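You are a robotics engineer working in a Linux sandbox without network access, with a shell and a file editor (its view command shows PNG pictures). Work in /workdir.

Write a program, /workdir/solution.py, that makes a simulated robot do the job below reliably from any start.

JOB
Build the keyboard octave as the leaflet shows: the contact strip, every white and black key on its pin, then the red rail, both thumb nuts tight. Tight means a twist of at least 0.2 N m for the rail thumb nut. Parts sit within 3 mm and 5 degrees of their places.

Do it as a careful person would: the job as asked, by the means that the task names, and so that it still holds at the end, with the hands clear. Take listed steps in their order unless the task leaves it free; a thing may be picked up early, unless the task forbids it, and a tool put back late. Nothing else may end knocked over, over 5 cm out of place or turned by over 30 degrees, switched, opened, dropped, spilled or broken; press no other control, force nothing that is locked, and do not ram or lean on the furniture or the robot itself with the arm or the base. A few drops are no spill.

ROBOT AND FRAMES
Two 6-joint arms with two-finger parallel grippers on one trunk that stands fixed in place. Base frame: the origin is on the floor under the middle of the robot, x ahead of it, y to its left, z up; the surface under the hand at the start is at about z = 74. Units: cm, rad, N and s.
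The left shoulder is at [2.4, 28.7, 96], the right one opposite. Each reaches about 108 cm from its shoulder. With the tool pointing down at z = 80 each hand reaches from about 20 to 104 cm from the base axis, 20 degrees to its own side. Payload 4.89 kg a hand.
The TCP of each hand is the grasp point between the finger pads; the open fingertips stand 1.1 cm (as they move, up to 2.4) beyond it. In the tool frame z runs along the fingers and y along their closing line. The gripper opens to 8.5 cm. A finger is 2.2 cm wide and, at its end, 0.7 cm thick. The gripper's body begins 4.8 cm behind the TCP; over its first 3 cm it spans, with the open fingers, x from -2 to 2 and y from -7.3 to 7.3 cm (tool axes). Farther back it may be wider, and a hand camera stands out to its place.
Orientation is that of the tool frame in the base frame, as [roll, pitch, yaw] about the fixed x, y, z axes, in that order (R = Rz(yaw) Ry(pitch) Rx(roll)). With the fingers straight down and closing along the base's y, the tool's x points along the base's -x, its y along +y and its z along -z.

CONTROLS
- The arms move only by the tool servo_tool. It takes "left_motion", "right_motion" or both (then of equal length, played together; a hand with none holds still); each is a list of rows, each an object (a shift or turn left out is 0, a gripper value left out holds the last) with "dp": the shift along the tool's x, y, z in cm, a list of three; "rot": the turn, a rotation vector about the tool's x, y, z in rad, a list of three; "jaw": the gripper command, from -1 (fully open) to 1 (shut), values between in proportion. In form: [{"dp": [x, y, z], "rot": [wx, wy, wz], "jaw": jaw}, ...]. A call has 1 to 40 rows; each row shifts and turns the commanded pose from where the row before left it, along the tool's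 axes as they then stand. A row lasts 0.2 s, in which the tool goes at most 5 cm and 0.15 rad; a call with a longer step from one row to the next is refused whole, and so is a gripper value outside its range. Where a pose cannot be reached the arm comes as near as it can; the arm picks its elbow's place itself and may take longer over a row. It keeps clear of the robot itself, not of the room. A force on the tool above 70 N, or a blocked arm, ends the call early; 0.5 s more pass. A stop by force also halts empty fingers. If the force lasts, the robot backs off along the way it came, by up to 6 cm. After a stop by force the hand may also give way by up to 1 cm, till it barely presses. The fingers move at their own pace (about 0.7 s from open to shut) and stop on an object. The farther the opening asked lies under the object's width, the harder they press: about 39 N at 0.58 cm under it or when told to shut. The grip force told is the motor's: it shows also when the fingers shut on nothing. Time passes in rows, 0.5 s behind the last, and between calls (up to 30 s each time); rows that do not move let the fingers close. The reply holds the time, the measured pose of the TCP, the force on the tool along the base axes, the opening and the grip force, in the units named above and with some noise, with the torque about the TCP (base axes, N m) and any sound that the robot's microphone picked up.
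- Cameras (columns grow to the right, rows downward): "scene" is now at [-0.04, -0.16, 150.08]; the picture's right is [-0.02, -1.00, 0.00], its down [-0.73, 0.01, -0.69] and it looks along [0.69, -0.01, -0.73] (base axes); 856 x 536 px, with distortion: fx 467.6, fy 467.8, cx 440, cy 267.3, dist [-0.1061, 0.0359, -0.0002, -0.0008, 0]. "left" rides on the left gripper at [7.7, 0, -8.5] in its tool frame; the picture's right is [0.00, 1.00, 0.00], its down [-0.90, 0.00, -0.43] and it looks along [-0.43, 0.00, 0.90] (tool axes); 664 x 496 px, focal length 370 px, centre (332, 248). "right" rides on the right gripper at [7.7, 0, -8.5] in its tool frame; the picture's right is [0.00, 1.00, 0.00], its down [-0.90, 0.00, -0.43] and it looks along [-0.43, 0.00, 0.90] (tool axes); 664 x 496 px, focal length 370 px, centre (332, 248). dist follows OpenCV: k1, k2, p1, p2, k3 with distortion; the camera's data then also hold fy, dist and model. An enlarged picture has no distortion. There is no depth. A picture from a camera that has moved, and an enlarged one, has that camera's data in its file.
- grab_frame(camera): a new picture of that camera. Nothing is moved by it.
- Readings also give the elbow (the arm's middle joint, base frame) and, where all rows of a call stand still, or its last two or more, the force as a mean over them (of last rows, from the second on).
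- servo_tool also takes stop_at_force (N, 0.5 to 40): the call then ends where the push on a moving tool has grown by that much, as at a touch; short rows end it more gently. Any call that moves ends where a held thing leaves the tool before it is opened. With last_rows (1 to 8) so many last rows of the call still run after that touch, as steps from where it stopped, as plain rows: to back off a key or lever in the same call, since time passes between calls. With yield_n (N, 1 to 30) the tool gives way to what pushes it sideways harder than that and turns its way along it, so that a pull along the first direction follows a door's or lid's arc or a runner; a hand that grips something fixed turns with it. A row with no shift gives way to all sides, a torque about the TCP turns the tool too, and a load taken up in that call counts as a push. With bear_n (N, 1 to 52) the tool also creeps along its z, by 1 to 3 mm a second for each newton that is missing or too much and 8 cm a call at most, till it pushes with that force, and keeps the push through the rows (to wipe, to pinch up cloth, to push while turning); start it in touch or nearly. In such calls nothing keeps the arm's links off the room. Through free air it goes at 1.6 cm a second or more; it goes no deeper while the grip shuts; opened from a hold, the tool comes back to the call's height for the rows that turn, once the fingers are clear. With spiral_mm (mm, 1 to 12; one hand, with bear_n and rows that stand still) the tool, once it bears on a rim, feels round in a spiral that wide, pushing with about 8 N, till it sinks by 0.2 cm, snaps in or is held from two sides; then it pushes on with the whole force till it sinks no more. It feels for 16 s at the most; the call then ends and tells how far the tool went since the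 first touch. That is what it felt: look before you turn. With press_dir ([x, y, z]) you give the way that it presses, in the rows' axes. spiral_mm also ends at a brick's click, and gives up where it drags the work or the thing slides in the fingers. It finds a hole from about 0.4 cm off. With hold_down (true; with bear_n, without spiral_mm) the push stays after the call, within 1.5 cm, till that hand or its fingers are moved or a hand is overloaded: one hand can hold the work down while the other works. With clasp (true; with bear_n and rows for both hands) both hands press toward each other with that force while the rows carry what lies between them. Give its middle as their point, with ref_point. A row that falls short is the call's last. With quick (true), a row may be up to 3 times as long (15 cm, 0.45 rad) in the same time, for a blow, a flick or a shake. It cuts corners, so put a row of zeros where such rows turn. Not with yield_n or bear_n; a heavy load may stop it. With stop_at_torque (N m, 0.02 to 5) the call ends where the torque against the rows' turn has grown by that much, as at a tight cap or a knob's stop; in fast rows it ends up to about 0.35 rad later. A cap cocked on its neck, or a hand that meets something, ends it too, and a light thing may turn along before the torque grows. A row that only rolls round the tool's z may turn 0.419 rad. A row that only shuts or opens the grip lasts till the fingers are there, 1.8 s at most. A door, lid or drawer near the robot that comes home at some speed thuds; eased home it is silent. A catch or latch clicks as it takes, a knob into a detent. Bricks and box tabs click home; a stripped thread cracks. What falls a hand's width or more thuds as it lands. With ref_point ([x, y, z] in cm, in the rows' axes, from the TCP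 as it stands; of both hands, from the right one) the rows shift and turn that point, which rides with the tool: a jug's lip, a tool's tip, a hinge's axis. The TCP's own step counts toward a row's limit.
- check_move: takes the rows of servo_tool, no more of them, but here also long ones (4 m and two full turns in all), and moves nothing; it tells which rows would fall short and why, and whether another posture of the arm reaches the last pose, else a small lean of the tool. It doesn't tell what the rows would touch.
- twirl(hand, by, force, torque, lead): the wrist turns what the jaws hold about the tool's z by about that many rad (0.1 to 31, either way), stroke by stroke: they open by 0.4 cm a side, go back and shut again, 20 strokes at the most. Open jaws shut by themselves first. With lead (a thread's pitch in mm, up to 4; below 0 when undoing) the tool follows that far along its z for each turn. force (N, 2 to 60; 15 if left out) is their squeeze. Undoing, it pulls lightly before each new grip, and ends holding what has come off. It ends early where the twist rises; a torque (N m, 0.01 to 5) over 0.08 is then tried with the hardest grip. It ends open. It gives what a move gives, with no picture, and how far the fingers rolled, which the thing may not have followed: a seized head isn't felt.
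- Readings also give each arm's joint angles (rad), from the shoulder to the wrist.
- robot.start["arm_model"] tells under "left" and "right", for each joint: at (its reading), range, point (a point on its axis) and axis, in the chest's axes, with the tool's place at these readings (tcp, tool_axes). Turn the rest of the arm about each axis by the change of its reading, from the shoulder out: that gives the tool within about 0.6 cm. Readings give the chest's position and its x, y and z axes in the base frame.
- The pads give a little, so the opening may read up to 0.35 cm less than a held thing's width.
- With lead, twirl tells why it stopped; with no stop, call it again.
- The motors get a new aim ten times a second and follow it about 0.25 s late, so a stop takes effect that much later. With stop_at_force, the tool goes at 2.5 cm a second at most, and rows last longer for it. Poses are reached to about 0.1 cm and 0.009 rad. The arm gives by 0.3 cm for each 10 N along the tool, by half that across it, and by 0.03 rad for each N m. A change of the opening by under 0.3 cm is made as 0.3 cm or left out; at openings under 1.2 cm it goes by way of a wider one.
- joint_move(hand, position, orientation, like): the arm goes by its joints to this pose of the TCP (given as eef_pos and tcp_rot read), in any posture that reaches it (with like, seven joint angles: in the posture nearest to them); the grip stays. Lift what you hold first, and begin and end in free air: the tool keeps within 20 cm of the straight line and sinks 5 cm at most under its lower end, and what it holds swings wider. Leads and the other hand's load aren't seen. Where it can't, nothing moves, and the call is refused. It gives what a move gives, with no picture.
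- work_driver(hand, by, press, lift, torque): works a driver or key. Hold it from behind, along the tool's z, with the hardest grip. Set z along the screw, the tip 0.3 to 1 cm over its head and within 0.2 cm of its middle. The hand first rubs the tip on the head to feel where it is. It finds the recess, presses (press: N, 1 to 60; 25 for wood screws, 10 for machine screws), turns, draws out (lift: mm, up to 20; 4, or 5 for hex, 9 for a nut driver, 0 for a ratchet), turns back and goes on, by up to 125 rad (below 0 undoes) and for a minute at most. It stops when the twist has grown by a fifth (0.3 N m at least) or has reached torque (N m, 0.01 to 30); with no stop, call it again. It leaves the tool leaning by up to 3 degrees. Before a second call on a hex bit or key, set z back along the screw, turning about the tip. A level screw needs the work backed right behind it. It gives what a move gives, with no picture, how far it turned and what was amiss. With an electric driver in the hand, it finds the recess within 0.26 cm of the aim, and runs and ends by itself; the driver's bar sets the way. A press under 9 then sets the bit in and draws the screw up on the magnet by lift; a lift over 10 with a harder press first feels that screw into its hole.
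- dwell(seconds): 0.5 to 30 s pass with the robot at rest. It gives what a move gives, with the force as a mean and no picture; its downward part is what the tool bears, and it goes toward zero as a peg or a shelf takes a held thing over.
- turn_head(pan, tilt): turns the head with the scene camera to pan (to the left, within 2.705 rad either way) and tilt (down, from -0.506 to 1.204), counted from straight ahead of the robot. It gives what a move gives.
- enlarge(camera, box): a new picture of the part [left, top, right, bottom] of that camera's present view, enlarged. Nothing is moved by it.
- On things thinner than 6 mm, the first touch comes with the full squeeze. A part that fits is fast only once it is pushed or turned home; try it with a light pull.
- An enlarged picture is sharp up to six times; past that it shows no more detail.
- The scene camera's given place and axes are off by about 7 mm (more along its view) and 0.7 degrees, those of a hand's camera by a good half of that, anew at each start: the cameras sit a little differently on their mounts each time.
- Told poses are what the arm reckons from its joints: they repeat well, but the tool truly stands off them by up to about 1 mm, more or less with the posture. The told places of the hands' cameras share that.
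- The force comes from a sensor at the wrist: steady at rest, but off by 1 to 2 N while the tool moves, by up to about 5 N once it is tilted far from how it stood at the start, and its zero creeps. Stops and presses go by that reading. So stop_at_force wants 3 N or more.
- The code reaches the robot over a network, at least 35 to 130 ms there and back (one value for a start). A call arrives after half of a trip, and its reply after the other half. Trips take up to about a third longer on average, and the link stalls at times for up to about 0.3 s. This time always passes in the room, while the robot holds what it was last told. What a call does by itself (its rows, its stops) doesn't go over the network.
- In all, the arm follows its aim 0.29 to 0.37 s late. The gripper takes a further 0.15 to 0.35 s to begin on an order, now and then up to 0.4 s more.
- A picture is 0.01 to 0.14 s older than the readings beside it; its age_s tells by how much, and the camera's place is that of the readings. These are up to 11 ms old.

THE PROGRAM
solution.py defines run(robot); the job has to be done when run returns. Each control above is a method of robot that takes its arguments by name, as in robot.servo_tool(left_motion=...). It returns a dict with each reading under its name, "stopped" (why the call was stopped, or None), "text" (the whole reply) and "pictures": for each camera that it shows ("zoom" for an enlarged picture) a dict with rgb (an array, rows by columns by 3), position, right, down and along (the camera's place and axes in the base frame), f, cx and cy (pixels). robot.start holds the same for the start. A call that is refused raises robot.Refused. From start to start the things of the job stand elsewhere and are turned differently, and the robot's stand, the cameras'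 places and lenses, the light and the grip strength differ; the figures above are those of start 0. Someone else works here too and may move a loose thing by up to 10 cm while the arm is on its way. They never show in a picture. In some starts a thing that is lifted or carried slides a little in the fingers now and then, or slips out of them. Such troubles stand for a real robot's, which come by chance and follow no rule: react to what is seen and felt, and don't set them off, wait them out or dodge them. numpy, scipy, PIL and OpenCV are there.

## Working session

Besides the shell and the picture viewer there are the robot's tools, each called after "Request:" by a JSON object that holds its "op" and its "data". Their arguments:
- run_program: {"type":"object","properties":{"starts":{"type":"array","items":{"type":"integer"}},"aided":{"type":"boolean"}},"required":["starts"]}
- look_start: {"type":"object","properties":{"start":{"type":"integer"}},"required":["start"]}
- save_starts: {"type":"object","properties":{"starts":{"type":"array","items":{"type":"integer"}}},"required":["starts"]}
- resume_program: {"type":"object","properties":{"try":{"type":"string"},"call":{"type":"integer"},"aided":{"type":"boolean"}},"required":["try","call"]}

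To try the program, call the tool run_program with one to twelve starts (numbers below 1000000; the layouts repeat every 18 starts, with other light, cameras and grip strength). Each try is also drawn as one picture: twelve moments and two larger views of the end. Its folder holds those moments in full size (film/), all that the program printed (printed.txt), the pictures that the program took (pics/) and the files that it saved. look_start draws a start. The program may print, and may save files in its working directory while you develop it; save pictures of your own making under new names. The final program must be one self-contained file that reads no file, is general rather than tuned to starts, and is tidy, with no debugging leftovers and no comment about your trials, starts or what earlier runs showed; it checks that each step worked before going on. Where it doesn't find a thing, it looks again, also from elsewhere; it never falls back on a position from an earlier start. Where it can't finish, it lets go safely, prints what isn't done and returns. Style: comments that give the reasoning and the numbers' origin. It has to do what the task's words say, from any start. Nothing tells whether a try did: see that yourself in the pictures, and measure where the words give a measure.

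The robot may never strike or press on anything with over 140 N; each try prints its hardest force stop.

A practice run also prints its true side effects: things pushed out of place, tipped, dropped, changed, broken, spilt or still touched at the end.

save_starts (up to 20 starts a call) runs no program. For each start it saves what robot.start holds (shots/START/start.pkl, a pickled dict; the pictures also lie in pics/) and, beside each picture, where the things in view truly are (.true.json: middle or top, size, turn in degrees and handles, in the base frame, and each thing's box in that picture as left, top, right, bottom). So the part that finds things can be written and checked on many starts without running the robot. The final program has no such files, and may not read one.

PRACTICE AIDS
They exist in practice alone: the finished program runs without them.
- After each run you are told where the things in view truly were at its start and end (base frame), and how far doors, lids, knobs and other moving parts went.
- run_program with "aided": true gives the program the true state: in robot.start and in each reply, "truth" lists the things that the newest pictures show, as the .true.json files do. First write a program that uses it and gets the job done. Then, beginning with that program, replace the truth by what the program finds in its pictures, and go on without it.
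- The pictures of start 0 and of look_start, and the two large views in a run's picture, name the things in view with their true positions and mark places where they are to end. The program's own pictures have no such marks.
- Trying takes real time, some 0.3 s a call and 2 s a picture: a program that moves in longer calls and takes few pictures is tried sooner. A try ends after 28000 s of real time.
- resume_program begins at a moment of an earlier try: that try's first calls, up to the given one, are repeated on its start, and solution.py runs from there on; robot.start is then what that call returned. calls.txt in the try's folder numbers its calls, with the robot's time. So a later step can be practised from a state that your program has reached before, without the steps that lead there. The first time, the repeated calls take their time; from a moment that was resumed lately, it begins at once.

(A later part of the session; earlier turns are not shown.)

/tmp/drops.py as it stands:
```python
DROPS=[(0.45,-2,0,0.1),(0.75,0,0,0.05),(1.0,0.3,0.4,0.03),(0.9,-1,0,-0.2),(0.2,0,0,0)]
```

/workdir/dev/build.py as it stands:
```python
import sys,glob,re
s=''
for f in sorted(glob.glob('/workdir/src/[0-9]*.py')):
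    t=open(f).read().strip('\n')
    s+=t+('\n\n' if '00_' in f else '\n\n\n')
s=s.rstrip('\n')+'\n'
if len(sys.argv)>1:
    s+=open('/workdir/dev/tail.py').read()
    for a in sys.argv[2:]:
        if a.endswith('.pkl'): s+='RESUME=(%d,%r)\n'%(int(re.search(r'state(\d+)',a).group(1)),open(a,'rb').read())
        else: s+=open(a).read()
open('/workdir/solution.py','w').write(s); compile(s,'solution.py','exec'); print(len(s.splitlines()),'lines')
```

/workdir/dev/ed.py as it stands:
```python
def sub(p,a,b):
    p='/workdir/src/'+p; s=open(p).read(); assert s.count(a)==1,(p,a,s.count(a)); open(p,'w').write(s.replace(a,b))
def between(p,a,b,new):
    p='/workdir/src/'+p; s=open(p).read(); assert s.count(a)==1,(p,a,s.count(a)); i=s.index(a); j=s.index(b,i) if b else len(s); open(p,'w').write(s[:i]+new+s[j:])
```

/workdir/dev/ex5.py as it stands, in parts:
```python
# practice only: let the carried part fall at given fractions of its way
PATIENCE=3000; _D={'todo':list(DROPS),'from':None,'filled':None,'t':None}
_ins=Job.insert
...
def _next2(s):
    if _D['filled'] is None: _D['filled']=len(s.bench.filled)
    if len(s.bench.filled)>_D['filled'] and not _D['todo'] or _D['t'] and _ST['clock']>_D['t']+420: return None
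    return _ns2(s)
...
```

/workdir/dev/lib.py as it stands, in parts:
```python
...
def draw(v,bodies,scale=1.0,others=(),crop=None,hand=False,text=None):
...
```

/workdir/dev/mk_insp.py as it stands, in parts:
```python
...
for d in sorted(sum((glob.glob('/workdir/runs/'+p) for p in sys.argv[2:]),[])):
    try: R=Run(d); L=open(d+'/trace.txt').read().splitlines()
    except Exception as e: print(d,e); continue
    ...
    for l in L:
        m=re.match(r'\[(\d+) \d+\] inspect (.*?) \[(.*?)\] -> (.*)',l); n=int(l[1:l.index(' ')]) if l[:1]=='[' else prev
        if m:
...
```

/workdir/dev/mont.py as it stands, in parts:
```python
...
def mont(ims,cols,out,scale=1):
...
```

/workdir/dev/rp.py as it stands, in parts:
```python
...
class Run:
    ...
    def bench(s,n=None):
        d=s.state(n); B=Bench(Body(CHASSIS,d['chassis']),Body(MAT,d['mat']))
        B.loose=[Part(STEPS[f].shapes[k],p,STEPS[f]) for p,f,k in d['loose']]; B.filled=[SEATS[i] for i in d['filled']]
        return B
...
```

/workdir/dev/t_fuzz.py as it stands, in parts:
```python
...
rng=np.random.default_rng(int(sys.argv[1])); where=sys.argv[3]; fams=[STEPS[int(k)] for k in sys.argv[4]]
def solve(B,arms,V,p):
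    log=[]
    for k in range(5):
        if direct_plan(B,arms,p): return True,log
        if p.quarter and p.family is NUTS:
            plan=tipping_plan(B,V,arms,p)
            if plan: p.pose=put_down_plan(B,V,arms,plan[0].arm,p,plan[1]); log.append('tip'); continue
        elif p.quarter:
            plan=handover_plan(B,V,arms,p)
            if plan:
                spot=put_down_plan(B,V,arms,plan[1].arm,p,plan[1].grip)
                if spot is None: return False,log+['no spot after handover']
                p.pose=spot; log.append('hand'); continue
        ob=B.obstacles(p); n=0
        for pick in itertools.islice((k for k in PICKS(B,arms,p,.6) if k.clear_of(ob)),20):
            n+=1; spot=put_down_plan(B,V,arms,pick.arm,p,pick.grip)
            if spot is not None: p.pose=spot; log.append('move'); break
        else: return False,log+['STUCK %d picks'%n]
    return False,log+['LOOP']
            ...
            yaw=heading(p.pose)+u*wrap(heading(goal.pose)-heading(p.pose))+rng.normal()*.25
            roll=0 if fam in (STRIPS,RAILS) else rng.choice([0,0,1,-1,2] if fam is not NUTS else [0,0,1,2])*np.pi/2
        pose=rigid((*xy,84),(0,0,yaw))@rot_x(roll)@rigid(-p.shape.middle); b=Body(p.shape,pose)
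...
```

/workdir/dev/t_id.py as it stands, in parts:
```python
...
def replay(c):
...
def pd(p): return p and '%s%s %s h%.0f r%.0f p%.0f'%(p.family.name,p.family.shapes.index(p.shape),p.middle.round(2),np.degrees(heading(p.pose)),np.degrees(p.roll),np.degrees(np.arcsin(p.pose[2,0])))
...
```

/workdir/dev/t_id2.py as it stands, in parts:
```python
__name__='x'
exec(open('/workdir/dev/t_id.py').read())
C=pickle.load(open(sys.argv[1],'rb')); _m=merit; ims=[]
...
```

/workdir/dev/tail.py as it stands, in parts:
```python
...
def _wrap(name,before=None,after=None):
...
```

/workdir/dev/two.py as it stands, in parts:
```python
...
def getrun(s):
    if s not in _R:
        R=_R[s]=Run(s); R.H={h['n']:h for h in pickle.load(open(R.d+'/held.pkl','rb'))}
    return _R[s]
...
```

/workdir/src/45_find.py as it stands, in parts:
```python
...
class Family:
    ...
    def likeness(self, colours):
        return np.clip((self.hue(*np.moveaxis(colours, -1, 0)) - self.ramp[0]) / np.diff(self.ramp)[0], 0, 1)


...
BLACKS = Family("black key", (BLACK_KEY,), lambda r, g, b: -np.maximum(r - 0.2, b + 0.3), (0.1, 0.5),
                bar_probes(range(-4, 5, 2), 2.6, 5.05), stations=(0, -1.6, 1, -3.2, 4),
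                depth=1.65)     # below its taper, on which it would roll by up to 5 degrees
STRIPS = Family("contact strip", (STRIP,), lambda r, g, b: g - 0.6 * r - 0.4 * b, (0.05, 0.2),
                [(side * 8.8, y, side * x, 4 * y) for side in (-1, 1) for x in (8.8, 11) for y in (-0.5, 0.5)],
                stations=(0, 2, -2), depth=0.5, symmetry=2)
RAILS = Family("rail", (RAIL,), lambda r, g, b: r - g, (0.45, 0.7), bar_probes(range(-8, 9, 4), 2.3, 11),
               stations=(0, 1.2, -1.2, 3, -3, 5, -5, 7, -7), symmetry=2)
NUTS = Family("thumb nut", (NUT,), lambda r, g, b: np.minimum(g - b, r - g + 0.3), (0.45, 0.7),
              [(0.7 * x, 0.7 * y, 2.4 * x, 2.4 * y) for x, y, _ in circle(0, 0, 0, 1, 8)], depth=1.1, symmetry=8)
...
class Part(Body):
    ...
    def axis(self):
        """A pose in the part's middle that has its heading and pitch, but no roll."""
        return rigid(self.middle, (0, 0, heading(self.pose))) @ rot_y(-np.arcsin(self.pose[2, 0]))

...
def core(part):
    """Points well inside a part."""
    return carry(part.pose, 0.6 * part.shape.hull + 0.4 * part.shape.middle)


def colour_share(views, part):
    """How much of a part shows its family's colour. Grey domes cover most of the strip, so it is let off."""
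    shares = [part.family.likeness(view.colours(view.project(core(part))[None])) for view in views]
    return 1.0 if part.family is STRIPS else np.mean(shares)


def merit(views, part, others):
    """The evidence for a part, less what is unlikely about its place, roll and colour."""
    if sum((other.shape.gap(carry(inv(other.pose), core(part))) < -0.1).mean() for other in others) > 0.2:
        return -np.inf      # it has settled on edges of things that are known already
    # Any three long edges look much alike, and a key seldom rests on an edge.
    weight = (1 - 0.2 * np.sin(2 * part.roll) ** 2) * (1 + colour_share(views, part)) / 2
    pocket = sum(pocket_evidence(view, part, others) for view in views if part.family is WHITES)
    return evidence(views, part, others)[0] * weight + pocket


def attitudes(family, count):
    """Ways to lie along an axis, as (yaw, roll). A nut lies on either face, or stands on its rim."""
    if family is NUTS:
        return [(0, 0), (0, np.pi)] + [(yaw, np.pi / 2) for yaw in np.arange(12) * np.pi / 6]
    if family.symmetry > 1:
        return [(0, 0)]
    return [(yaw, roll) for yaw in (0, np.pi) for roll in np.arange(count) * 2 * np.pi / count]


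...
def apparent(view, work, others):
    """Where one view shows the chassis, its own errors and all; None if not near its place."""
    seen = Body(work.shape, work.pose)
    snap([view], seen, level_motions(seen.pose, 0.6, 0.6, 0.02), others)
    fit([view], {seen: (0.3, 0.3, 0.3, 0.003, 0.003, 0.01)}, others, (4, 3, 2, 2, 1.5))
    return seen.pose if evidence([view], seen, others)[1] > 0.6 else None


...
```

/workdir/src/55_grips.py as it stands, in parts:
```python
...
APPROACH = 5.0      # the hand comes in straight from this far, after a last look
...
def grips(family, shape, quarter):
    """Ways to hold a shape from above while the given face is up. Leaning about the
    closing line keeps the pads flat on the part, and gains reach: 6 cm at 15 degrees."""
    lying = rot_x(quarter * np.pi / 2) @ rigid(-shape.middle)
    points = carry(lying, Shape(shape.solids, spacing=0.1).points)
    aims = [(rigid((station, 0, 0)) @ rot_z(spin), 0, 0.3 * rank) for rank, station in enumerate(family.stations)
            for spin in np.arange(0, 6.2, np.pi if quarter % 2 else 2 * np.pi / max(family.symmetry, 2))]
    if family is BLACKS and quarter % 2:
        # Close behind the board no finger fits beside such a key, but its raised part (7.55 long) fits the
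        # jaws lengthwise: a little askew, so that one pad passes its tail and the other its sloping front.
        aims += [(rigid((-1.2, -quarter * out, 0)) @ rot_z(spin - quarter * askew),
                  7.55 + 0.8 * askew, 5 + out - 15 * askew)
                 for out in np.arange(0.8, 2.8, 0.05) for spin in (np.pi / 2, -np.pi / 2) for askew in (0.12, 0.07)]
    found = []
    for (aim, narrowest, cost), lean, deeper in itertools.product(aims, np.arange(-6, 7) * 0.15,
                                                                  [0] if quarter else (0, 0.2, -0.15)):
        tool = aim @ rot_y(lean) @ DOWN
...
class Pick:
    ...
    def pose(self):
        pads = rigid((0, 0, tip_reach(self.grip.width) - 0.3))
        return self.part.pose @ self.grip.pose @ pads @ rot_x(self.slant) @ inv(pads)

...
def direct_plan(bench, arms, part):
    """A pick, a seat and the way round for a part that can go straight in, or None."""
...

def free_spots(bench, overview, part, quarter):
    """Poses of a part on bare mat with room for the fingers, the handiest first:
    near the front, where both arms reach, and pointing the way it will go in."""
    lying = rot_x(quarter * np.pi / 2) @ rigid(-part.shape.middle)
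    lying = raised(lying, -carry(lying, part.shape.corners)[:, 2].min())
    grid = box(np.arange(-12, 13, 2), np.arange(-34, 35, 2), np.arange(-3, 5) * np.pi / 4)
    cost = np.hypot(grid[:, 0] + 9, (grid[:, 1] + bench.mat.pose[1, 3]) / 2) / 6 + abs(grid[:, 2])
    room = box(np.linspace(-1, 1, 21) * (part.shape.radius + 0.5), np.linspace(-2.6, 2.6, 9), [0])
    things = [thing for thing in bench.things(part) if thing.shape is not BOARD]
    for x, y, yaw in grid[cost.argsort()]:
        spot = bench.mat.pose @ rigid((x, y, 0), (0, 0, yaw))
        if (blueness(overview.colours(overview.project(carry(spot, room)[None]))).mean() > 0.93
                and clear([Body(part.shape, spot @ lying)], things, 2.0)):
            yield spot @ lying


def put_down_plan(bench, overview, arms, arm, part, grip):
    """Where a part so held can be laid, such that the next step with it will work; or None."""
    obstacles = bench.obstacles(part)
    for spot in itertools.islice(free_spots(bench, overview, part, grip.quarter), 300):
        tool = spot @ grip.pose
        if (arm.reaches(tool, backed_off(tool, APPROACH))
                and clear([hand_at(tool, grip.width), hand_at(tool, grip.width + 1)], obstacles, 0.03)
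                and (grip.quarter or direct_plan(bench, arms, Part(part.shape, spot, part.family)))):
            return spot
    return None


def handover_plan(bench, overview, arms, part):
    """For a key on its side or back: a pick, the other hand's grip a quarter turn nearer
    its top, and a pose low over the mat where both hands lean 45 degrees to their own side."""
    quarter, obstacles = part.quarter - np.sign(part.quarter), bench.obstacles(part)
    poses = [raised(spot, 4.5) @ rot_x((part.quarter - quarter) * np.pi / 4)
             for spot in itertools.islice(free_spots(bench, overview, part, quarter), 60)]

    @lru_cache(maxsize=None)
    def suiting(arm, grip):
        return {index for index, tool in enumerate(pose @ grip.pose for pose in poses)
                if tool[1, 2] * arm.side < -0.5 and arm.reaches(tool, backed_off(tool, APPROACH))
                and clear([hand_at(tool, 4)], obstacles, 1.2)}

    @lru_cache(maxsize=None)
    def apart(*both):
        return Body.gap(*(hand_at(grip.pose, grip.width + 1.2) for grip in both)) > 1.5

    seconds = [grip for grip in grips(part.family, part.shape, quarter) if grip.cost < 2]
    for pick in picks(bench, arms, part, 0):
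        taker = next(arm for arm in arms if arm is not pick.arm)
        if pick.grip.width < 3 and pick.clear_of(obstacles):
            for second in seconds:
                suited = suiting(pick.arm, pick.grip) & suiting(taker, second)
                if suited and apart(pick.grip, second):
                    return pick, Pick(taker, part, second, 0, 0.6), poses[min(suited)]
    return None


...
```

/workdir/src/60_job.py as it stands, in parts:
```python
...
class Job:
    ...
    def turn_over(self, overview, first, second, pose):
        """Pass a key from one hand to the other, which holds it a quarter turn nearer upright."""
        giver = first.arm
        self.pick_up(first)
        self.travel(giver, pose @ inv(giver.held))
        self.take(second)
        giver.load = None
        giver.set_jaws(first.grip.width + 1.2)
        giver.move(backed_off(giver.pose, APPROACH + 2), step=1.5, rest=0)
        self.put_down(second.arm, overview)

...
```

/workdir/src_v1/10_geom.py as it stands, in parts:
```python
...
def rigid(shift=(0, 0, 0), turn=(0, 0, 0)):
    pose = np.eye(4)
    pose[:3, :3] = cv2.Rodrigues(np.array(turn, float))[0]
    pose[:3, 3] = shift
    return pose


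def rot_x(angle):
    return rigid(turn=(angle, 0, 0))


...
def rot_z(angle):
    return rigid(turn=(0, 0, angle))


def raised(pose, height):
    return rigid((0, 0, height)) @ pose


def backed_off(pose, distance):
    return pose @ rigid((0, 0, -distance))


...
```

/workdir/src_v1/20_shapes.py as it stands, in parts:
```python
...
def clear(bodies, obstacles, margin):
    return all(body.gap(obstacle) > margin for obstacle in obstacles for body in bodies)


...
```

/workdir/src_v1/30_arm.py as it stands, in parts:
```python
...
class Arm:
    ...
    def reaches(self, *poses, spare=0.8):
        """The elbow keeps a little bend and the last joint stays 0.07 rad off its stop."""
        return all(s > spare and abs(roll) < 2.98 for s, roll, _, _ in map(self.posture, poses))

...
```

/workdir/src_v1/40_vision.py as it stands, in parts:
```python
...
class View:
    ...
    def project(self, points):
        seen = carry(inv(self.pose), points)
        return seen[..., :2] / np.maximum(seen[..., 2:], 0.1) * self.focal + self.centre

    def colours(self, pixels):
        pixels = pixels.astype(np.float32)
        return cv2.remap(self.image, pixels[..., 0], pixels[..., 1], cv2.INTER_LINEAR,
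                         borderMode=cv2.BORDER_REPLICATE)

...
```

View /workdir/pics/edge.png

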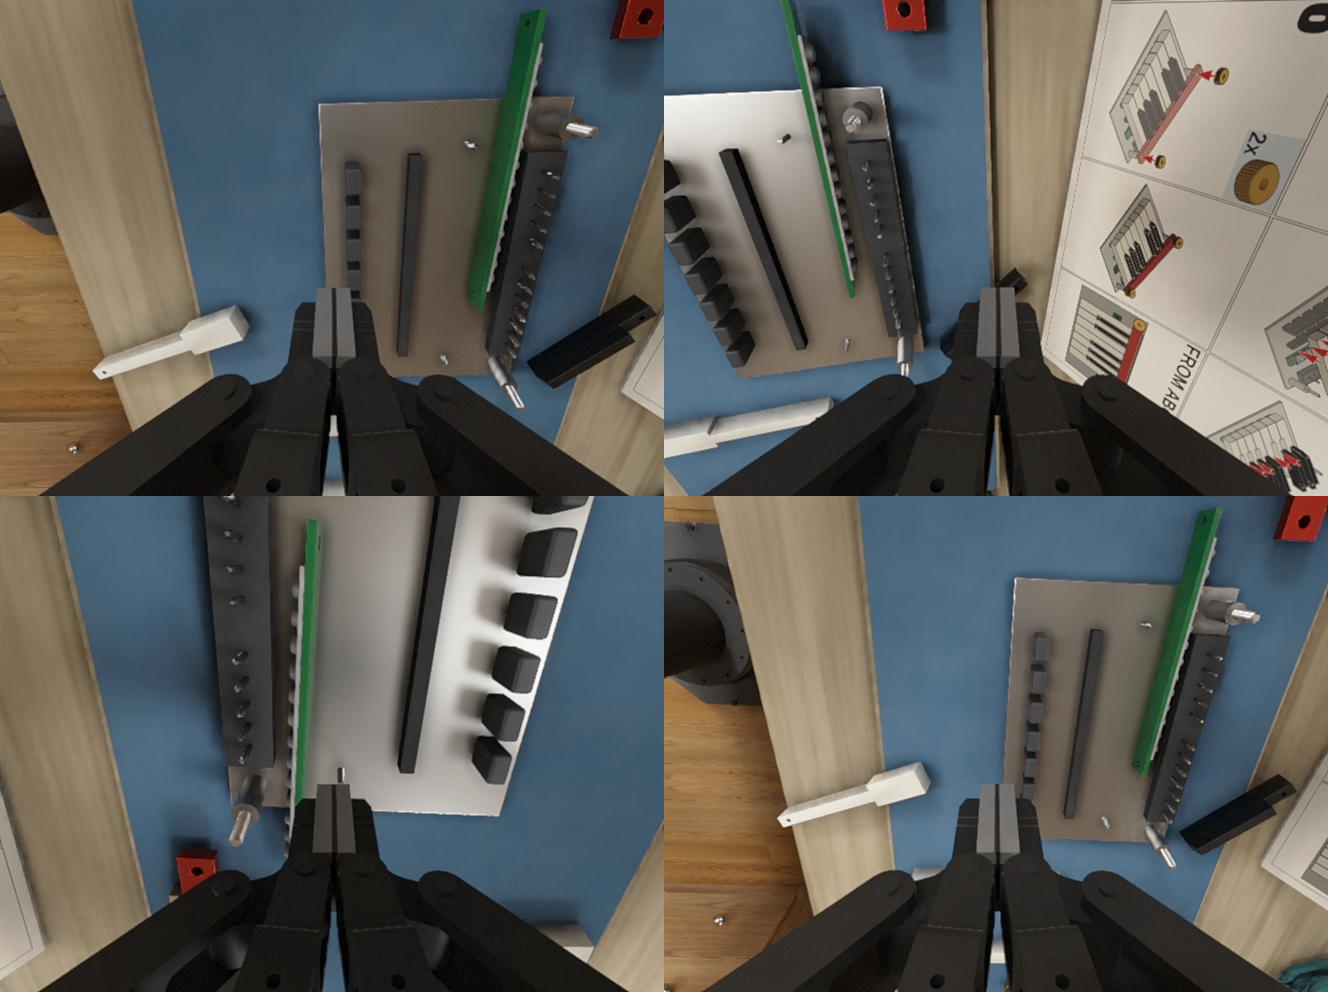

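```bash
cd /workdir && cat > dev/tmp.py <<'EOF'
from ed import *
between('45_find.py',"def colour_share(","def merit(",'''def colour_share(views, part):
    """How much of a part shows the colour that it should. The strip is green beneath, but its top has grey domes."""
    shares = []
    for view in views:
        share = part.family.likeness(view.colours(view.project(core(part))[None])).mean()
        shows_domes = part.family is STRIPS and (view.pose[:3, 3] - part.middle) @ part.pose[:3, 2] > 0
        shares.append(1 - share if shows_domes else share)
    return np.mean(shares)


''')
between('45_find.py',"    if family.symmetry > 1:\n","    return [(yaw, roll) for yaw in (0, np.pi)",'''    if family in (STRIPS, RAILS):       # alike at both ends, and the rail on both faces
        return [(0, quarter * np.pi / 2) for quarter in range(4 if family is STRIPS else 2)]
''')
sub('55_grips.py',"""    if family is BLACKS and quarter % 2:
""","""    if family is STRIPS and quarter % 2:    # on edge it is taken by a bare end, clear of the domes
        aims = [(rigid((end, 0, 0)) @ rot_z(spin), 0, 0) for end in (9.2, -9.2) for spin in (0, np.pi)]
    if family is BLACKS and quarter % 2:
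""")
between('55_grips.py',"def free_spots(","    lying = raised(lying",'''def free_spots(bench, overview, part, quarter):
    """Poses of a part on bare mat with room for the fingers, the handiest first:
    near the front, where both arms reach, and pointing the way it will go in.
    A flat part that is held on edge leans by 30 degrees, so that it comes to lie face up."""
    on_edge = part.family in (STRIPS, RAILS) and quarter % 2
    lying = rot_x(quarter * np.pi / (3 if on_edge else 2)) @ rigid(-part.shape.middle)
''')
EOF
cd dev && python tmp.py && cd .. && cat dev/two.py dev/rp.py | head -70
```

```text
exec(open('/workdir/dev/lib.py').read())
DEG=np.array([1,1,1,57.3,57.3,57.3]); _R={}
def getrun(s):
    if s not in _R:
        R=_R[s]=Run(s); R.H={h['n']:h for h in pickle.load(open(R.d+'/held.pkl','rb'))}
    return _R[s]
def scene(run,n):
    R=getrun(run); h=R.H[n]; seat=SEATS[h['seat']]
    work=Body(built_shape(tuple(SEATS[i] for i in h['filled'])),h['ch0']); part=Part(seat.shape,h['before'],seat.family)
    V=[R.view(n-1),R.view(n)]; ev=[]
    for i,v in enumerate(V):
        seen=Body(work.shape,work.pose); snap([v],seen,level_motions(seen.pose,.6,.6,.02),[part]); fit([v],{seen:(.3,.3,.3,.003,.003,.01)},[part],(4,3,2,2,1.5)); ev.append(evidence([v],seen,[part])[1]); seen=seen.pose
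        if i==0: work.pose=rigid((*seen[:2,3],work.pose[2,3]),(0,0,heading(seen)))
        v.mount=Body(None,inv(v.told)@work.pose@inv(seen)@v.pose)
    return h,V,work,part,ev
# replay helpers: views of a run by call number
import json,os
class Run:
    def __init__(s,name):
        s.d=d=name if '/' in name else '/workdir/runs/'+name
        s.calls=pickle.load(open(d+'/calls.pkl','rb'))
        files=[f for f in sorted(glob.glob(d+'/pics/*.png'),key=lambda f:int(os.path.basename(f).split('_')[0])) if not os.path.basename(f).startswith('000')]
        shots=[c for c in s.calls if c[1] in('grab_frame','enlarge')]
        files=files[-len(shots):]
        s.file={c[0]:f for c,f in zip(shots,files)}; s.cam={c[0]:c[2]['camera'] for c in shots}
    def state(s,n=None):
        fs=sorted(glob.glob(s.d+'/state*.pkl'),key=lambda f:int(f.split('state')[-1][:-4])); fs=[f for f in fs if n is None or int(f.split('state')[-1][:-4])<=n] or fs[:1]
        return pickle.load(open(fs[-1],'rb'))
    def bench(s,n=None):
        d=s.state(n); B=Bench(Body(CHASSIS,d['chassis']),Body(MAT,d['mat']))
        B.loose=[Part(STEPS[f].shapes[k],p,STEPS[f]) for p,f,k in d['loose']]; B.filled=[SEATS[i] for i in d['filled']]
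        return B
    def reading(s,n): return [c[3] for c in s.calls if c[0]<=n and 'left_eef_pos' in c[3]][-1]
    def pose(s,n,h):
        r=s.reading(n); return rigid(r[h+'_eef_pos'],Rotation.from_euler('xyz',r[h+'_tcp_rot']).as_rotvec()),r[h+'_grip_width']
    def view(s,n,mount=None):
        f=s.file[n]; p=json.load(open(f[:-4]+'.json')); p['rgb']=cv2.imread(f)[...,::-1].copy(); h=s.cam[n]
        if mount is None:
            d=s.state(n); mount=Body(None,d['head'] if h=='scene' else d['mounts'][h=='right'])
        hands=[hand_at(*s.pose(n,a)) for a in('left','right')] if h=='scene' else [hand_at(s.pose(n,h)[0],s.pose(n,h)[1]+.05,False)]
        v=View(p,mount,hands); v.rgb=p['rgb']; return v
```

```bash
cd /workdir && cat dev/mk_insp.py; cat > dev/t_x.py <<'EOF'
__name__='x'; exec(open('/workdir/dev/t_id.py').read())
import re
run=sys.argv[1]; R=getrun(run); ims=[]
for l in open(R.d+'/trace.txt'):
    m=re.match(r'\[(\d+) \d+\] inspect (.*?) \[(.*?)\] -> (.*)',l)
    if not m: continue
    n=int(m.group(1))
    if len(sys.argv)>2 and str(n) not in sys.argv[2:]: continue
    shots=[k for k in (n-2,n) if k in R.file and R.cam[k]!='scene']
    if len(shots)<2: print(n,'one view'); continue
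    c=dict(run=run,n=n,family=m.group(2),spot=np.array(m.group(3).split(),float),shots=shots); LAST.clear()
    p,V,B,t=replay(c); print(n,c['spot'],pd(p),LAST,'%.0fs'%t,'| was',m.group(4)[:150],flush=True)
    ims+=[draw(v,[p] if p else [],1,[B.chassis]) for v in V]
mont(ims[:12],4,'/workdir/pics/x.png')
EOF
OMP_NUM_THREADS=1 python dev/t_x.py 022_start20
```

```text
# collect inspections (views + reference) from aided runs
exec(open('/workdir/dev/two.py').read())
import re,sys
FAM={f.name:f for f in STEPS}; out=[]
for d in sorted(sum((glob.glob('/workdir/runs/'+p) for p in sys.argv[2:]),[])):
    try: R=Run(d); L=open(d+'/trace.txt').read().splitlines()
    except Exception as e: print(d,e); continue
    prev=0
    for l in L:
        m=re.match(r'\[(\d+) \d+\] inspect (.*?) \[(.*?)\] -> (.*)',l); n=int(l[1:l.index(' ')]) if l[:1]=='[' else prev
        if m:
            shots=[k for k in sorted(R.file) if prev<k<=n and R.cam[k]!='scene'][-2:]
            t=re.search(r"'(.*?) \[(.*?)\] h(\S+) r(\S+) p(\S+)', 'true (.*?) \[(.*?)\] yaw(\S+) tilt(\d+)",m.group(4))
            if len(shots)==2 and shots[1]-shots[0]<=3:
                out.append(dict(run=os.path.basename(d),n=n,shots=shots,family=m.group(2),spot=np.array(m.group(3).split(),float),
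                   est=t and (t.group(1),np.array(t.group(2).split(),float),float(t.group(3)),float(t.group(4)),float(t.group(5))),
                   true=t and (t.group(6),np.array(t.group(7).split(','),float),float(t.group(8)),float(t.group(9)))))
        prev=n
pickle.dump(out,open(sys.argv[1],'wb')); print(len(out))Traceback (most recent call last):
  File "/workdir/dev/t_x.py", line 3, in <module>
    run=sys.argv[1]; R=getrun(run); ims=[]
                       ~~~~~~^^^^^
  File "<string>", line 5, in getrun
TypeError: 'NoneType' object is not iterable
```

```bash
cd /workdir && sed -i "s|R.H={h\['n'\]:h for h in pickle.load(open(R.d+'/held.pkl','rb'))}|R.H={h['n']:h for h in pickle.load(open(R.d+'/held.pkl','rb')) or []}|" dev/two.py && OMP_NUM_THREADS=1 python dev/t_x.py 022_start20 | cut -c1-220
```

```text
115 [81.99 18.08] contact strip0 [80.95 18.09 75.77] h90 r0 p-3 {'b': np.float64(0.95), 'a': 0.0} 1s | was [('contact strip0 [80.95 18.09 75.77] h90 r0 p-3', 'true contact stri [81.1, 18.0, 76.0] yaw-90.0 tilt3')]
134 [83.27 10.34] contact strip0 [84.65 10.51 77.02] h88 r104 p0 {'b': np.float64(0.96), 'a': 0.83} 1s | was []
140 [85.73 24.04] None {} 0s | was []
144 [87.48 21.54] None {'b': None, 'a': None} 1s | was []
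166 [87.23 16.54] None {} 0s | was []
168 [90.73  9.04] None {} 0s | was []
172 [85.23 10.54] contact strip0 [84.7  10.54 76.61] h88 r95 p-1 {'b': np.float64(0.85), 'a': 0.61} 2s | was [('contact strip0 [85.05 10.55 75.79] h88 r8 p-1', 'true contact stri [85.0, 10.4, 76.7] yaw-92.0 tilt95')]
181 [85.05 10.55] contact strip0 [84.7  10.56 76.61] h88 r95 p-0 {'b': np.float64(0.83), 'a': 0.6} 2s | was [('contact strip0 [84.97  8.96 75.88] h88 r6 p-0', 'true contact stri [85.0, 10.4, 76.7] yaw-92.0 tilt95')]
190 [84.97  8.96] contact strip0 [84.72 10.52 76.64] h88 r95 p-0 {'b': np.float64(0.86), 'a': 0.6} 1s | was [('contact strip0 [85.02  9.85 75.88] h88 r6 p-0', 'true contact stri [85.0, 10.4, 76.7] yaw-92.0 tilt95')]
199 [85.02  9.85] contact strip0 [84.72 10.51 76.58] h88 r95 p-0 {'b': np.float64(0.85), 'a': 0.6} 2s | was [('contact strip0 [85.02  9.52 75.81] h88 r4 p-0', 'true contact stri [85.0, 10.4, 76.7] yaw-92.0 tilt95')]
208 [85.02  9.52] contact strip0 [84.68 10.7  77.03] h88 r102 p-0 {'b': np.float64(0.91), 'a': 0.76} 1s | was []
214 [85.73 24.04] None {} 0s | was []
218 [87.48 21.54] None {} 0s | was []
238 one view
240 [90.73  9.04] None {} 0s | was []
244 [85.23 10.54] contact strip0 [84.68 10.55 76.68] h88 r96 p-0 {'b': np.float64(0.85), 'a': 0.62} 1s | was [('contact strip0 [85.03 10.53 75.83] h88 r8 p-1', 'true contact stri [85.0, 10.4, 76.7] yaw-92.0 tilt95')]
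253 [85.03 10.53] contact strip0 [84.73 10.58 76.62] h88 r95 p-0 {'b': np.float64(0.86), 'a': 0.6} 1s | was [('contact strip0 [85.03 10.03 75.89] h88 r6 p-1', 'true contact stri [85.0, 10.4, 76.7] yaw-92.0 tilt95')]
```

```bash
cd /workdir && sed -n '128,132p' runs/022_start20/calls.txt; cat > /tmp/flip.py <<'EOF'

# practice only: lay the strip on its domes first
_fs=free_spots; _hp=handover_plan; _F={'on':True}
def free_spots(bench,overview,part,quarter):
    for spot in _fs(bench,overview,part,quarter):
        yield spot@rigid(part.shape.middle)@rot_x(quarter*np.pi/3)@rigid(-part.shape.middle) if _F['on'] else spot
def handover_plan(*a): return None if _F['on'] else _hp(*a)
_wrap('put_down',None,lambda s,c,r,arm,v:_F.update(on=False))
EOF
echo "DROPS=[]" > /tmp/drops.py; sed -i "s/_D={'todo':list(DROPS),'from':None,'filled':None,'t':None}/_D={'todo':list(DROPS),'from':None,'filled':None,'t':None}/; s/if _D\['filled'\] is None: _D\['filled'\]=len(s.bench.filled)/if _D['filled'] is None: _D['filled']=len(s.bench.filled)\n    if _D['t'] is None and _ST['clock']>0: _D['t']=_ST['clock']/" dev/ex5.py; python dev/build.py dev runs/022_start20/state130.pkl /tmp/drops.py dev/ex5.py /tmp/flip.py
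```

```text
128 271.2 s dwell
129 274.7 s servo_tool
130 274.7 s enlarge
131 278.9 s servo_tool
132 278.9 s grab_frame
1941 lines
```

Request:
{"op": "resume_program", "data": {"try": "022_start20", "call": 130, "aided": true}}

```text
start 20: the program ran to its end; ended at 714 s after 196 calls; force stops 0; side effects: none; picture: runs/023_start20/film.png
truly, at the start (base frame, cm): contact strip middle [85.0, 29.5, 76.6], turned -90.0 degrees; red hinge rail middle [91.0, 29.5, 76.5], turned -90.0 degrees; right notched white key middle [72.0, 37.5, 76.0], turned -87.0 degrees; twice notched white key middle [59.2, -3.6, 75.7], turned 113.0 degrees; left notched white key middle [75.9, 46.8, 74.9], turned 91.0 degrees; right notched white key middle [72.0, -24.0, 76.0], turned -88.0 degrees; twice notched white key middle [72.0, 32.0, 76.0], turned -92.0 degrees; twice notched white key middle [72.0, -13.0, 76.0], turned -87.0 degrees; left notched white key middle [72.0, 26.5, 76.0], turned -88.0 degrees; loose black key middle [89.4, -17.2, 76.5], turned 61.0 degrees; loose black key middle [94.6, -3.5, 76.5], turned -47.0 degrees; loose black key middle [86.9, -27.7, 76.5], turned -32.0 degrees; loose black key middle [90.3, -38.6, 74.6], turned -24.0 degrees; loose black key middle [77.4, -40.0, 75.4], turned 70.0 degrees; rail thumb nut middle [69.0, -30.5, 75.7], turned -90.0 degrees; rail thumb nut middle [76.0, -30.5, 75.7], turned -90.0 degrees
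truly, at the end (base frame, cm): contact strip middle [72.9, -18.0, 75.6], turned 180.0 degrees; red hinge rail middle [91.0, 29.5, 76.5], turned -90.0 degrees; right notched white key middle [72.0, 37.5, 76.0], turned -87.0 degrees; twice notched white key middle [59.2, -3.6, 75.7], turned 113.0 degrees; left notched white key middle [75.9, 46.8, 74.9], turned 91.0 degrees; right notched white key middle [72.0, -24.0, 76.0], turned -88.0 degrees; twice notched white key middle [72.0, 32.0, 76.0], turned -92.0 degrees; twice notched white key middle [81.9, -12.3, 76.0], turned -87.0 degrees; left notched white key middle [72.0, 26.5, 76.0], turned -88.0 degrees; loose black key middle [89.4, -17.2, 76.5], turned 61.0 degrees; loose black key middle [94.6, -3.5, 76.5], turned -47.0 degrees; loose black key middle [86.9, -27.7, 76.5], turned -32.0 degrees; loose black key middle [90.3, -38.6, 74.6], turned -24.0 degrees; loose black key middle [77.4, -40.0, 75.4], turned 70.0 degrees; rail thumb nut middle [69.0, -30.5, 75.7], turned -90.0 degrees; rail thumb nut middle [76.0, -30.5, 75.7], turned -90.0 degrees
Setback: a contact strip is not where it was
Setback: a contact strip is not where it was
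Not done: contact strip, white key C, white key D, white key E, white key F, white key G, white key A, white key B, black key C sharp, black key D sharp, black key F sharp, black key G sharp, black key A sharp, rail, left thumb nut, right thumb nut, tightening the left thumb nut, tightening the right thumb nut
```

```bash
cd /workdir && cp dev/final_v1.py solution.py; cut -c1-230 runs/023_start20/trace.txt | grep -v "state saved\|missing\|chassis" | head -70
```

```text
[131 0] survey contact strip
[135 280] inspect contact strip [83.27 10.34] -> [('contact strip0 [84.59  7.96 76.76] h88 r97 p-0', 'true contact stri [85.0, 10.4, 76.7] yaw-92.0 tilt95')]
[137 285] take contact strip0 [84.59  7.96 76.76] h88 r97 p-0 l x9.2 z0.15 lean0.00 fl0 sl0.00 pl0.60 w0.30
[139 289]   ! take a contact strip is not where it was
[139 289]   took: refit [-0.99 -0.   -0.02  0.01 -0.45 -0.01] open 1.49 off [-0.86  0.13 -4.92 -0.06  0.04 -0.4 ] true contact stri [85.0, 10.4, 76.7] yaw-92.0 tilt95
[139 289] recover
[145 297] survey contact strip
[149 303] inspect contact strip [84.54  6.97] -> [('contact strip0 [84.61 10.61 76.71] h88 r99 p-0', 'true contact stri [85.0, 10.4, 76.7] yaw-92.0 tilt95')]
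[151 309] take contact strip0 [84.61 10.61 76.71] h88 r99 p-0 l x9.2 z0.15 lean0.00 fl0 sl0.00 pl0.60 w0.30
[153 312]   ! take a contact strip is not where it was
[153 312]   took: refit [1.55 0.   0.16 0.13 0.38 0.01] open 1.49 off [ 1.77  0.22 -4.94 -0.03  0.01  0.67] true contact stri [85.0, 10.4, 76.7] yaw-92.0 tilt95
[153 312] recover
[159 320] survey contact strip
[163 327] inspect contact strip [84.81 12.16] -> [('contact strip0 [84.73 10.54 76.63] h88 r95 p-0', 'true contact stri [85.0, 10.4, 76.7] yaw-92.0 tilt95')]
[165 332] take contact strip0 [84.73 10.54 76.63] h88 r95 p-0 l x9.2 z0.15 lean0.00 fl0 sl0.00 pl0.60 w0.30
[169 341]   took: refit [-0.07  0.    0.1  -0.01  0.25  0.01] open 0.41 off [ 0.05 -0.04  0.03 -0.2   0.24  0.06] true contact stri [85.0, 10.4, 76.7] yaw-92.0 tilt96
[170 342] put_down left
[172 351]    stop row 17 (left hand): the force on the tool changed by as much as  [82.14, 18.66, 78.65] [-0.4, 1.0, 1.8]
[174 354] survey contact strip
[178 357] inspect contact strip [72.93 20.03] -> [('contact strip0 [72.85 19.04 75.31] h-0 r180 p-0', 'true contact stri [72.9, 19.0, 75.6] yaw180.0 tilt180')]
[180 361] take contact strip0 [72.85 19.04 75.31] h-0 r180 p-0 l x0.0 z0.30 lean0.00 fl0 sl0.00 pl0.60 w2.00
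[184 373]   took: refit [-0.09  0.01 -0.   -0.    0.08 -0.17] open 1.99 off [-0.    0.03 -0.05  0.37  0.2  -0.35] true contact stri [72.9, 19.0, 75.6] yaw-180.0 tilt180
[185 374] put_down left
[187 383]    stop row 17 (left hand): the force on the tool changed by as much as  [72.98, -17.95, 77.67] [-0.4, 0.7, 1.3]
[189 385] survey contact strip
[194 397] inspect contact strip [ 72.98 -17.94] -> [('contact strip0 [ 73.22 -17.85  75.31] h-0 r-180 p0', 'true contact stri [73.2, -17.9, 75.6] yaw180.0 tilt180')]
[196 401] take contact strip0 [ 73.22 -17.85  75.31] h-0 r-180 p0 r x0.0 z0.30 lean0.00 fl0 sl0.00 pl0.60 w2.00
[200 412]   took: refit [-0.07  0.03 -0.   -0.    0.1  -0.09] open 1.99 off [ 0.03  0.01 -0.07  0.26  0.22 -0.31] true contact stri [73.2, -17.9, 75.6] yaw180.0 tilt180
[201 413] put_down right
[203 422]    stop row 19 (right hand): the force on the tool changed by as much as [69.09, 12.09, 77.7] [-0.2, -0.5, 0.5]
[205 425] survey contact strip
[210 434] inspect contact strip [69.09 12.09] -> [('contact strip0 [69.   12.19 75.89] h90 r180 p0', 'true contact stri [69.1, 12.1, 75.6] yaw90.0 tilt180')]
[212 438] take contact strip0 [69.   12.19 75.89] h90 r180 p0 l x0.0 z0.30 lean0.00 fl0 sl0.00 pl0.60 w2.00
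[216 452]   took: refit [-0.1   0.11  0.   -0.   -0.09  0.01] open 1.99 off [-0.12 -0.   -0.03  0.2  -0.09  0.21] true contact stri [69.1, 12.1, 75.6] yaw90.0 tilt180
[217 454] put_down left
[219 461]    stop row 15 (left hand): the force on the tool changed by as much as  [73.06, -17.96, 78.22] [-0.3, 0.9, 1.6]
[221 464] survey contact strip
[226 474] inspect contact strip [ 73.06 -17.97] -> [('contact strip0 [ 72.93 -17.9   75.31] h0 r-180 p-0', 'true contact stri [72.9, -18.0, 75.6] yaw0.0 tilt180')]
[228 479] take contact strip0 [ 72.93 -17.9   75.31] h0 r-180 p-0 r x0.0 z0.30 lean0.00 fl0 sl0.00 pl0.60 w2.00
[232 490]   took: refit [-0.06 -0.01 -0.   -0.    0.1  -0.06] open 1.99 off [-0.07  0.03 -0.07 -0.09 -0.24 -0.25] true contact stri [72.9, -17.9, 75.6] yaw1.0 tilt180
[233 492] put_down right
[235 500]    stop row 18 (right hand): the force on the tool changed by as much as [69.07, 12.04, 77.67] [0.5, 0.2, -0.3]
[237 503] survey contact strip
[242 512] inspect contact strip [69.07 12.03] -> [('contact strip0 [69.01 12.22 75.31] h90 r-180 p-0', 'true contact stri [69.1, 12.1, 75.6] yaw-90.0 tilt180')]
[244 518] take contact strip0 [69.01 12.22 75.31] h90 r-180 p-0 l x0.0 z0.30 lean0.00 fl0 sl0.00 pl0.60 w2.00
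[248 531]   took: refit [-0.14  0.1  -0.   -0.    0.07 -0.09] open 1.99 off [-0.04  0.01 -0.01  0.02 -0.22 -0.21] true contact stri [69.1, 12.1, 75.6] yaw-90.0 tilt180
[249 532] put_down left
[251 541]    stop row 17 (left hand): the force on the tool changed by as much as  [72.94, -17.97, 77.69] [-0.5, 0.3, 1.3]
[253 544] survey contact strip
[258 553] inspect contact strip [ 72.95 -17.96] -> [('contact strip0 [ 72.95 -17.91  75.31] h-0 r-180 p-0', 'true contact stri [72.9, -18.0, 75.6] yaw180.0 tilt180')]
[260 558] take contact strip0 [ 72.95 -17.91  75.31] h-0 r-180 p-0 r x0.0 z0.30 lean0.00 fl0 sl0.00 pl0.60 w2.00
[264 571]   took: refit [-0.08 -0.04 -0.   -0.    0.1  -0.12] open 1.99 off [-0.05  0.06  0.08  0.03  0.1   0.18] true contact stri [72.9, -17.8, 75.6] yaw180.0 tilt180
[265 572] put_down right
[267 581]    stop row 18 (right hand): the force on the tool changed by as much as [68.96, 12.03, 77.55] [0.8, -1.9, 2.7]
[269 583] survey contact strip
[274 593] inspect contact strip [68.97 12.03] -> [('contact strip0 [68.88 12.18 75.31] h90 r-180 p0', 'true contact stri [69.0, 12.1, 75.6] yaw90.0 tilt180')]
[276 598] take contact strip0 [68.88 12.18 75.31] h90 r-180 p0 l x0.0 z0.30 lean0.00 fl0 sl0.00 pl0.60 w2.00
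[280 610]   took: refit [ 0.54  0.04 -0.    0.    0.05  0.22] open 1.99 off [ 0.01 -0.03 -0.01  0.2   0.05 -0.15] true contact stri [68.9, 12.1, 75.6] yaw90.0 tilt180
[281 611] put_down left
[283 619]    stop row 16 (left hand): the force on the tool changed by as much as  [73.07, -17.96, 77.82] [0.0, 0.4, 0.9]
[285 622] survey contact strip
[290 632] inspect contact strip [ 73.07 -17.96] -> [('contact strip0 [ 72.46 -17.89  75.31] h-0 r-180 p-0', 'true contact stri [72.4, -18.0, 75.6] yaw0.0 tilt180')]
[292 636] take contact strip0 [ 72.46 -17.89  75.31] h-0 r-180 p-0 r x0.0 z0.30 lean0.00 fl0 sl0.00 pl0.60 w2.00
[296 646]   took: refit [-0.04 -0.02 -0.   -0.    0.1  -0.1 ] open 1.99 off [-0.03  0.03  0.01 -0.21 -0.02 -0.17] true contact stri [72.4, -17.9, 75.6] yaw0.0 tilt180
[297 647] put_down right
[299 655]    stop row 18 (right hand): the force on the tool changed by as much as [69.05, 12.01, 77.63] [0.4, 0.4, 0.4]
[301 658] survey contact strip
[306 667] inspect contact strip [69.05 12.01] -> [('contact strip0 [68.97 12.13 75.9 ] h90 r180 p-0', 'true contact stri [69.1, 12.0, 75.6] yaw-90.0 tilt180')]
[308 672] take contact strip0 [68.97 12.13 75.9 ] h90 r180 p-0 l x0.0 z0.30 lean0.00 fl0 sl0.00 pl0.60 w2.00
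[312 686]   took: refit [-0.07  0.08  0.   -0.   -0.12 -0.06] open 1.99 off [-0.03  0.03 -0.01 -0.09  0.1  -0.3 ] true contact stri [69.0, 12.0, 75.6] yaw-90.0 tilt180
```

```bash
cd /workdir && cat > dev/tmp.py <<'EOF'
from ed import *
between('55_grips.py',"def free_spots(","    lying = raised(lying",'''def free_spots(bench, overview, part, roll):
    """Poses of a part on bare mat with room for the fingers, the handiest first:
    near the front, where both arms reach, and pointing the way it will go in."""
    lying = rot_x(roll) @ rigid(-part.shape.middle)
''')
between('55_grips.py',"def put_down_plan(","        tool = spot @ grip.pose",'''def put_down_plan(bench, overview, arms, arm, part, grip):
    """Where a part so held can be laid, such that the next step with it will work; or None.
    A flat part that is held on edge is set down leaning by 30 degrees, so that it comes to lie face up."""
    obstacles, on_edge = bench.obstacles(part), part.family in (STRIPS, RAILS) and grip.quarter % 2
    roll = grip.quarter * np.pi / (3 if on_edge else 2)
    for spot in itertools.islice(free_spots(bench, overview, part, roll), 300):
''')
sub('55_grips.py',"free_spots(bench, overview, part, quarter), 60)]","free_spots(bench, overview, part, quarter * np.pi / 2), 60)]")
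sub('55_grips.py',"For a key on its side or back: a pick","For a part on its side or back: a pick")
sub('60_job.py',"Pass a key from one hand to the other","Pass a part from one hand to the other")
EOF
cd dev && python tmp.py && cd .. && python - <<'EOF'
s=open('/workdir/dev/t_fuzz.py').read()
s=s.replace("roll=0 if fam in (STRIPS,RAILS) else rng.choice([0,0,1,-1,2] if fam is not NUTS else [0,0,1,2])*np.pi/2","roll=rng.choice([0,1] if fam is RAILS else [0,0,1,-1,2] if fam is not NUTS else [0,0,1,2])*np.pi/2")
s=s.replace("        if direct_plan(B,arms,p): return True,log\n","        if log and p.family in (STRIPS,RAILS) and .5<abs(p.roll)<1.2: p.pose=p.axis@rigid(-p.shape.middle); p.pose=raised(p.pose,B.mat.pose[2,3]-p.lowest)\n        if direct_plan(B,arms,p): return True,log\n")
open('/workdir/dev/t_fuzz.py','w').write(s)
EOF
export OMP_NUM_THREADS=1; (timeout 280 python dev/t_fuzz.py 1 16 slip 03 > /tmp/f1.txt 2>&1 &); timeout 280 python dev/t_fuzz.py 2 14 chassis 03 > /tmp/f2.txt 2>&1; cat /tmp/f1.txt /tmp/f2.txt
```

```text
   contact strip layout 15 rel [ 4.1 23.3] abs [85. 32.] low 75.05 yaw -91 q-1 ['no spot after handover']
   contact strip layout 9 rel [ 2.3 21.1] abs [83. 30.] low 75.05 yaw -99 q-1 ['no spot after handover']
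slip contact strip 14 of 16 56s
slip rail 16 of 16 65s
   contact strip layout 14 rel [3.6 4.7] abs [90.  4.] low 78.25 yaw 111 q-1 ['no spot after handover']
   contact strip layout 5 rel [1.4 2.8] abs [87. 12.] low 78.15 yaw 127 q1 ['STUCK 20 picks']
   contact strip layout 5 rel [2.6 3.3] abs [89. 12.] low 77.00 yaw 93 q0 ['STUCK 20 picks']
   contact strip layout 16 rel [-1.3 -0.8] abs [80.  8.] low 76.65 yaw 87 q2 ['no spot after handover']
```

```bash
cd /workdir && sed -n '/^def put_down_plan/,/^def handover_plan/p' src/55_grips.py; cat > dev/tmp.py <<'EOF'
from ed import *
sub('55_grips.py',"""        tool = spot @ grip.pose
        if (arm.reaches(tool, backed_off(tool, APPROACH))
""","""        tool = raised(spot, 0.1) @ grip.pose        # the fingertips may touch down just before the part
        if (arm.reaches(tool, backed_off(tool, APPROACH))
""")
EOF
cd dev && python tmp.py && cd ..; export OMP_NUM_THREADS=1; (timeout 200 python dev/t_fuzz.py 1 16 slip 0 > /tmp/f1.txt 2>&1 &); timeout 200 python dev/t_fuzz.py 2 14 chassis 03 > /tmp/f2.txt 2>&1; cat /tmp/f1.txt /tmp/f2.txt; grep -n "state saved" runs/023_start20/trace.txt | sed -n 1,12p; echo "DROPS=[]" > /tmp/drops.py; python dev/build.py dev runs/023_start20/state178.pkl /tmp/drops.py dev/ex5.py
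```

```text
def put_down_plan(bench, overview, arms, arm, part, grip):
    """Where a part so held can be laid, such that the next step with it will work; or None.
    A flat part that is held on edge is set down leaning by 30 degrees, so that it comes to lie face up."""
    obstacles, on_edge = bench.obstacles(part), part.family in (STRIPS, RAILS) and grip.quarter % 2
    roll = grip.quarter * np.pi / (3 if on_edge else 2)
    for spot in itertools.islice(free_spots(bench, overview, part, roll), 300):
        tool = spot @ grip.pose
        if (arm.reaches(tool, backed_off(tool, APPROACH))
                and clear([hand_at(tool, grip.width), hand_at(tool, grip.width + 1)], obstacles, 0.03)
                and (grip.quarter or direct_plan(bench, arms, Part(part.shape, spot, part.family)))):
            return spot
    return None


def handover_plan(bench, overview, arms, part):
slip contact strip 16 of 16 55s
   contact strip layout 5 rel [1.4 2.8] abs [87. 12.] low 78.15 yaw 127 q1 ['STUCK 20 picks']
   contact strip layout 5 rel [2.6 3.3] abs [89. 12.] low 77.00 yaw 93 q0 ['STUCK 20 picks']
   contact strip layout 16 rel [-1.3 -0.8] abs [80.  8.] low 76.65 yaw 87 q2 ['no spot after handover']
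1:[131 0] state saved; filled 0
5:[135 280] state saved; filled 0
11:[145 297] state saved; filled 0
15:[149 303] state saved; filled 0
21:[159 320] state saved; filled 0
25:[163 327] state saved; filled 0
30:[174 354] state saved; filled 0
34:[178 357] state saved; filled 0
39:[189 385] state saved; filled 0
43:[194 397] state saved; filled 0
48:[205 425] state saved; filled 0
52:[210 434] state saved; filled 0
1933 lines
```

Request:
{"op": "resume_program", "data": {"try": "023_start20", "call": 178, "aided": true}}

```text
start 20: the program ran to its end; ended at 439 s after 46 calls; force stops 0; side effects: none; picture: runs/024_start20/film.png
truly, at the start (base frame, cm): contact strip middle [85.0, 29.5, 76.6], turned -90.0 degrees; red hinge rail middle [91.0, 29.5, 76.5], turned -90.0 degrees; right notched white key middle [72.0, 37.5, 76.0], turned -87.0 degrees; twice notched white key middle [59.2, -3.6, 75.7], turned 113.0 degrees; left notched white key middle [75.9, 46.8, 74.9], turned 91.0 degrees; right notched white key middle [72.0, -24.0, 76.0], turned -88.0 degrees; twice notched white key middle [72.0, 32.0, 76.0], turned -92.0 degrees; twice notched white key middle [72.0, -13.0, 76.0], turned -87.0 degrees; left notched white key middle [72.0, 26.5, 76.0], turned -88.0 degrees; loose black key middle [89.4, -17.2, 76.5], turned 61.0 degrees; loose black key middle [94.6, -3.5, 76.5], turned -47.0 degrees; loose black key middle [86.9, -27.7, 76.5], turned -32.0 degrees; loose black key middle [90.3, -38.6, 74.6], turned -24.0 degrees; loose black key middle [77.4, -40.0, 75.4], turned 70.0 degrees; rail thumb nut middle [69.0, -30.5, 75.7], turned -90.0 degrees; rail thumb nut middle [76.0, -30.5, 75.7], turned -90.0 degrees
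truly, at the end (base frame, cm): contact strip middle [82.7, 3.9, 76.2], turned -90.0 degrees; red hinge rail middle [91.0, 29.5, 76.5], turned -90.0 degrees; right notched white key middle [72.0, 37.5, 76.0], turned -87.0 degrees; twice notched white key middle [59.2, -3.6, 75.7], turned 113.0 degrees; left notched white key middle [75.9, 46.8, 74.9], turned 91.0 degrees; right notched white key middle [72.0, -24.0, 76.0], turned -88.0 degrees; twice notched white key middle [72.0, 32.0, 76.0], turned -92.0 degrees; twice notched white key middle [72.0, -13.0, 76.0], turned -87.0 degrees; left notched white key middle [72.0, 26.5, 76.0], turned -88.0 degrees; loose black key middle [89.4, -17.2, 76.5], turned 61.0 degrees; loose black key middle [94.6, -3.5, 76.5], turned -47.0 degrees; loose black key middle [86.9, -27.7, 76.5], turned -32.0 degrees; loose black key middle [90.3, -38.6, 74.6], turned -24.0 degrees; loose black key middle [77.4, -40.0, 75.4], turned 70.0 degrees; rail thumb nut middle [69.0, -30.5, 75.7], turned -90.0 degrees; rail thumb nut middle [76.0, -30.5, 75.7], turned -90.0 degrees
Not done: white key C, white key D, white key E, white key F, white key G, white key A, white key B, black key C sharp, black key D sharp, black key F sharp, black key G sharp, black key A sharp, rail, left thumb nut, right thumb nut, tightening the left thumb nut, tightening the right thumb nut
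```

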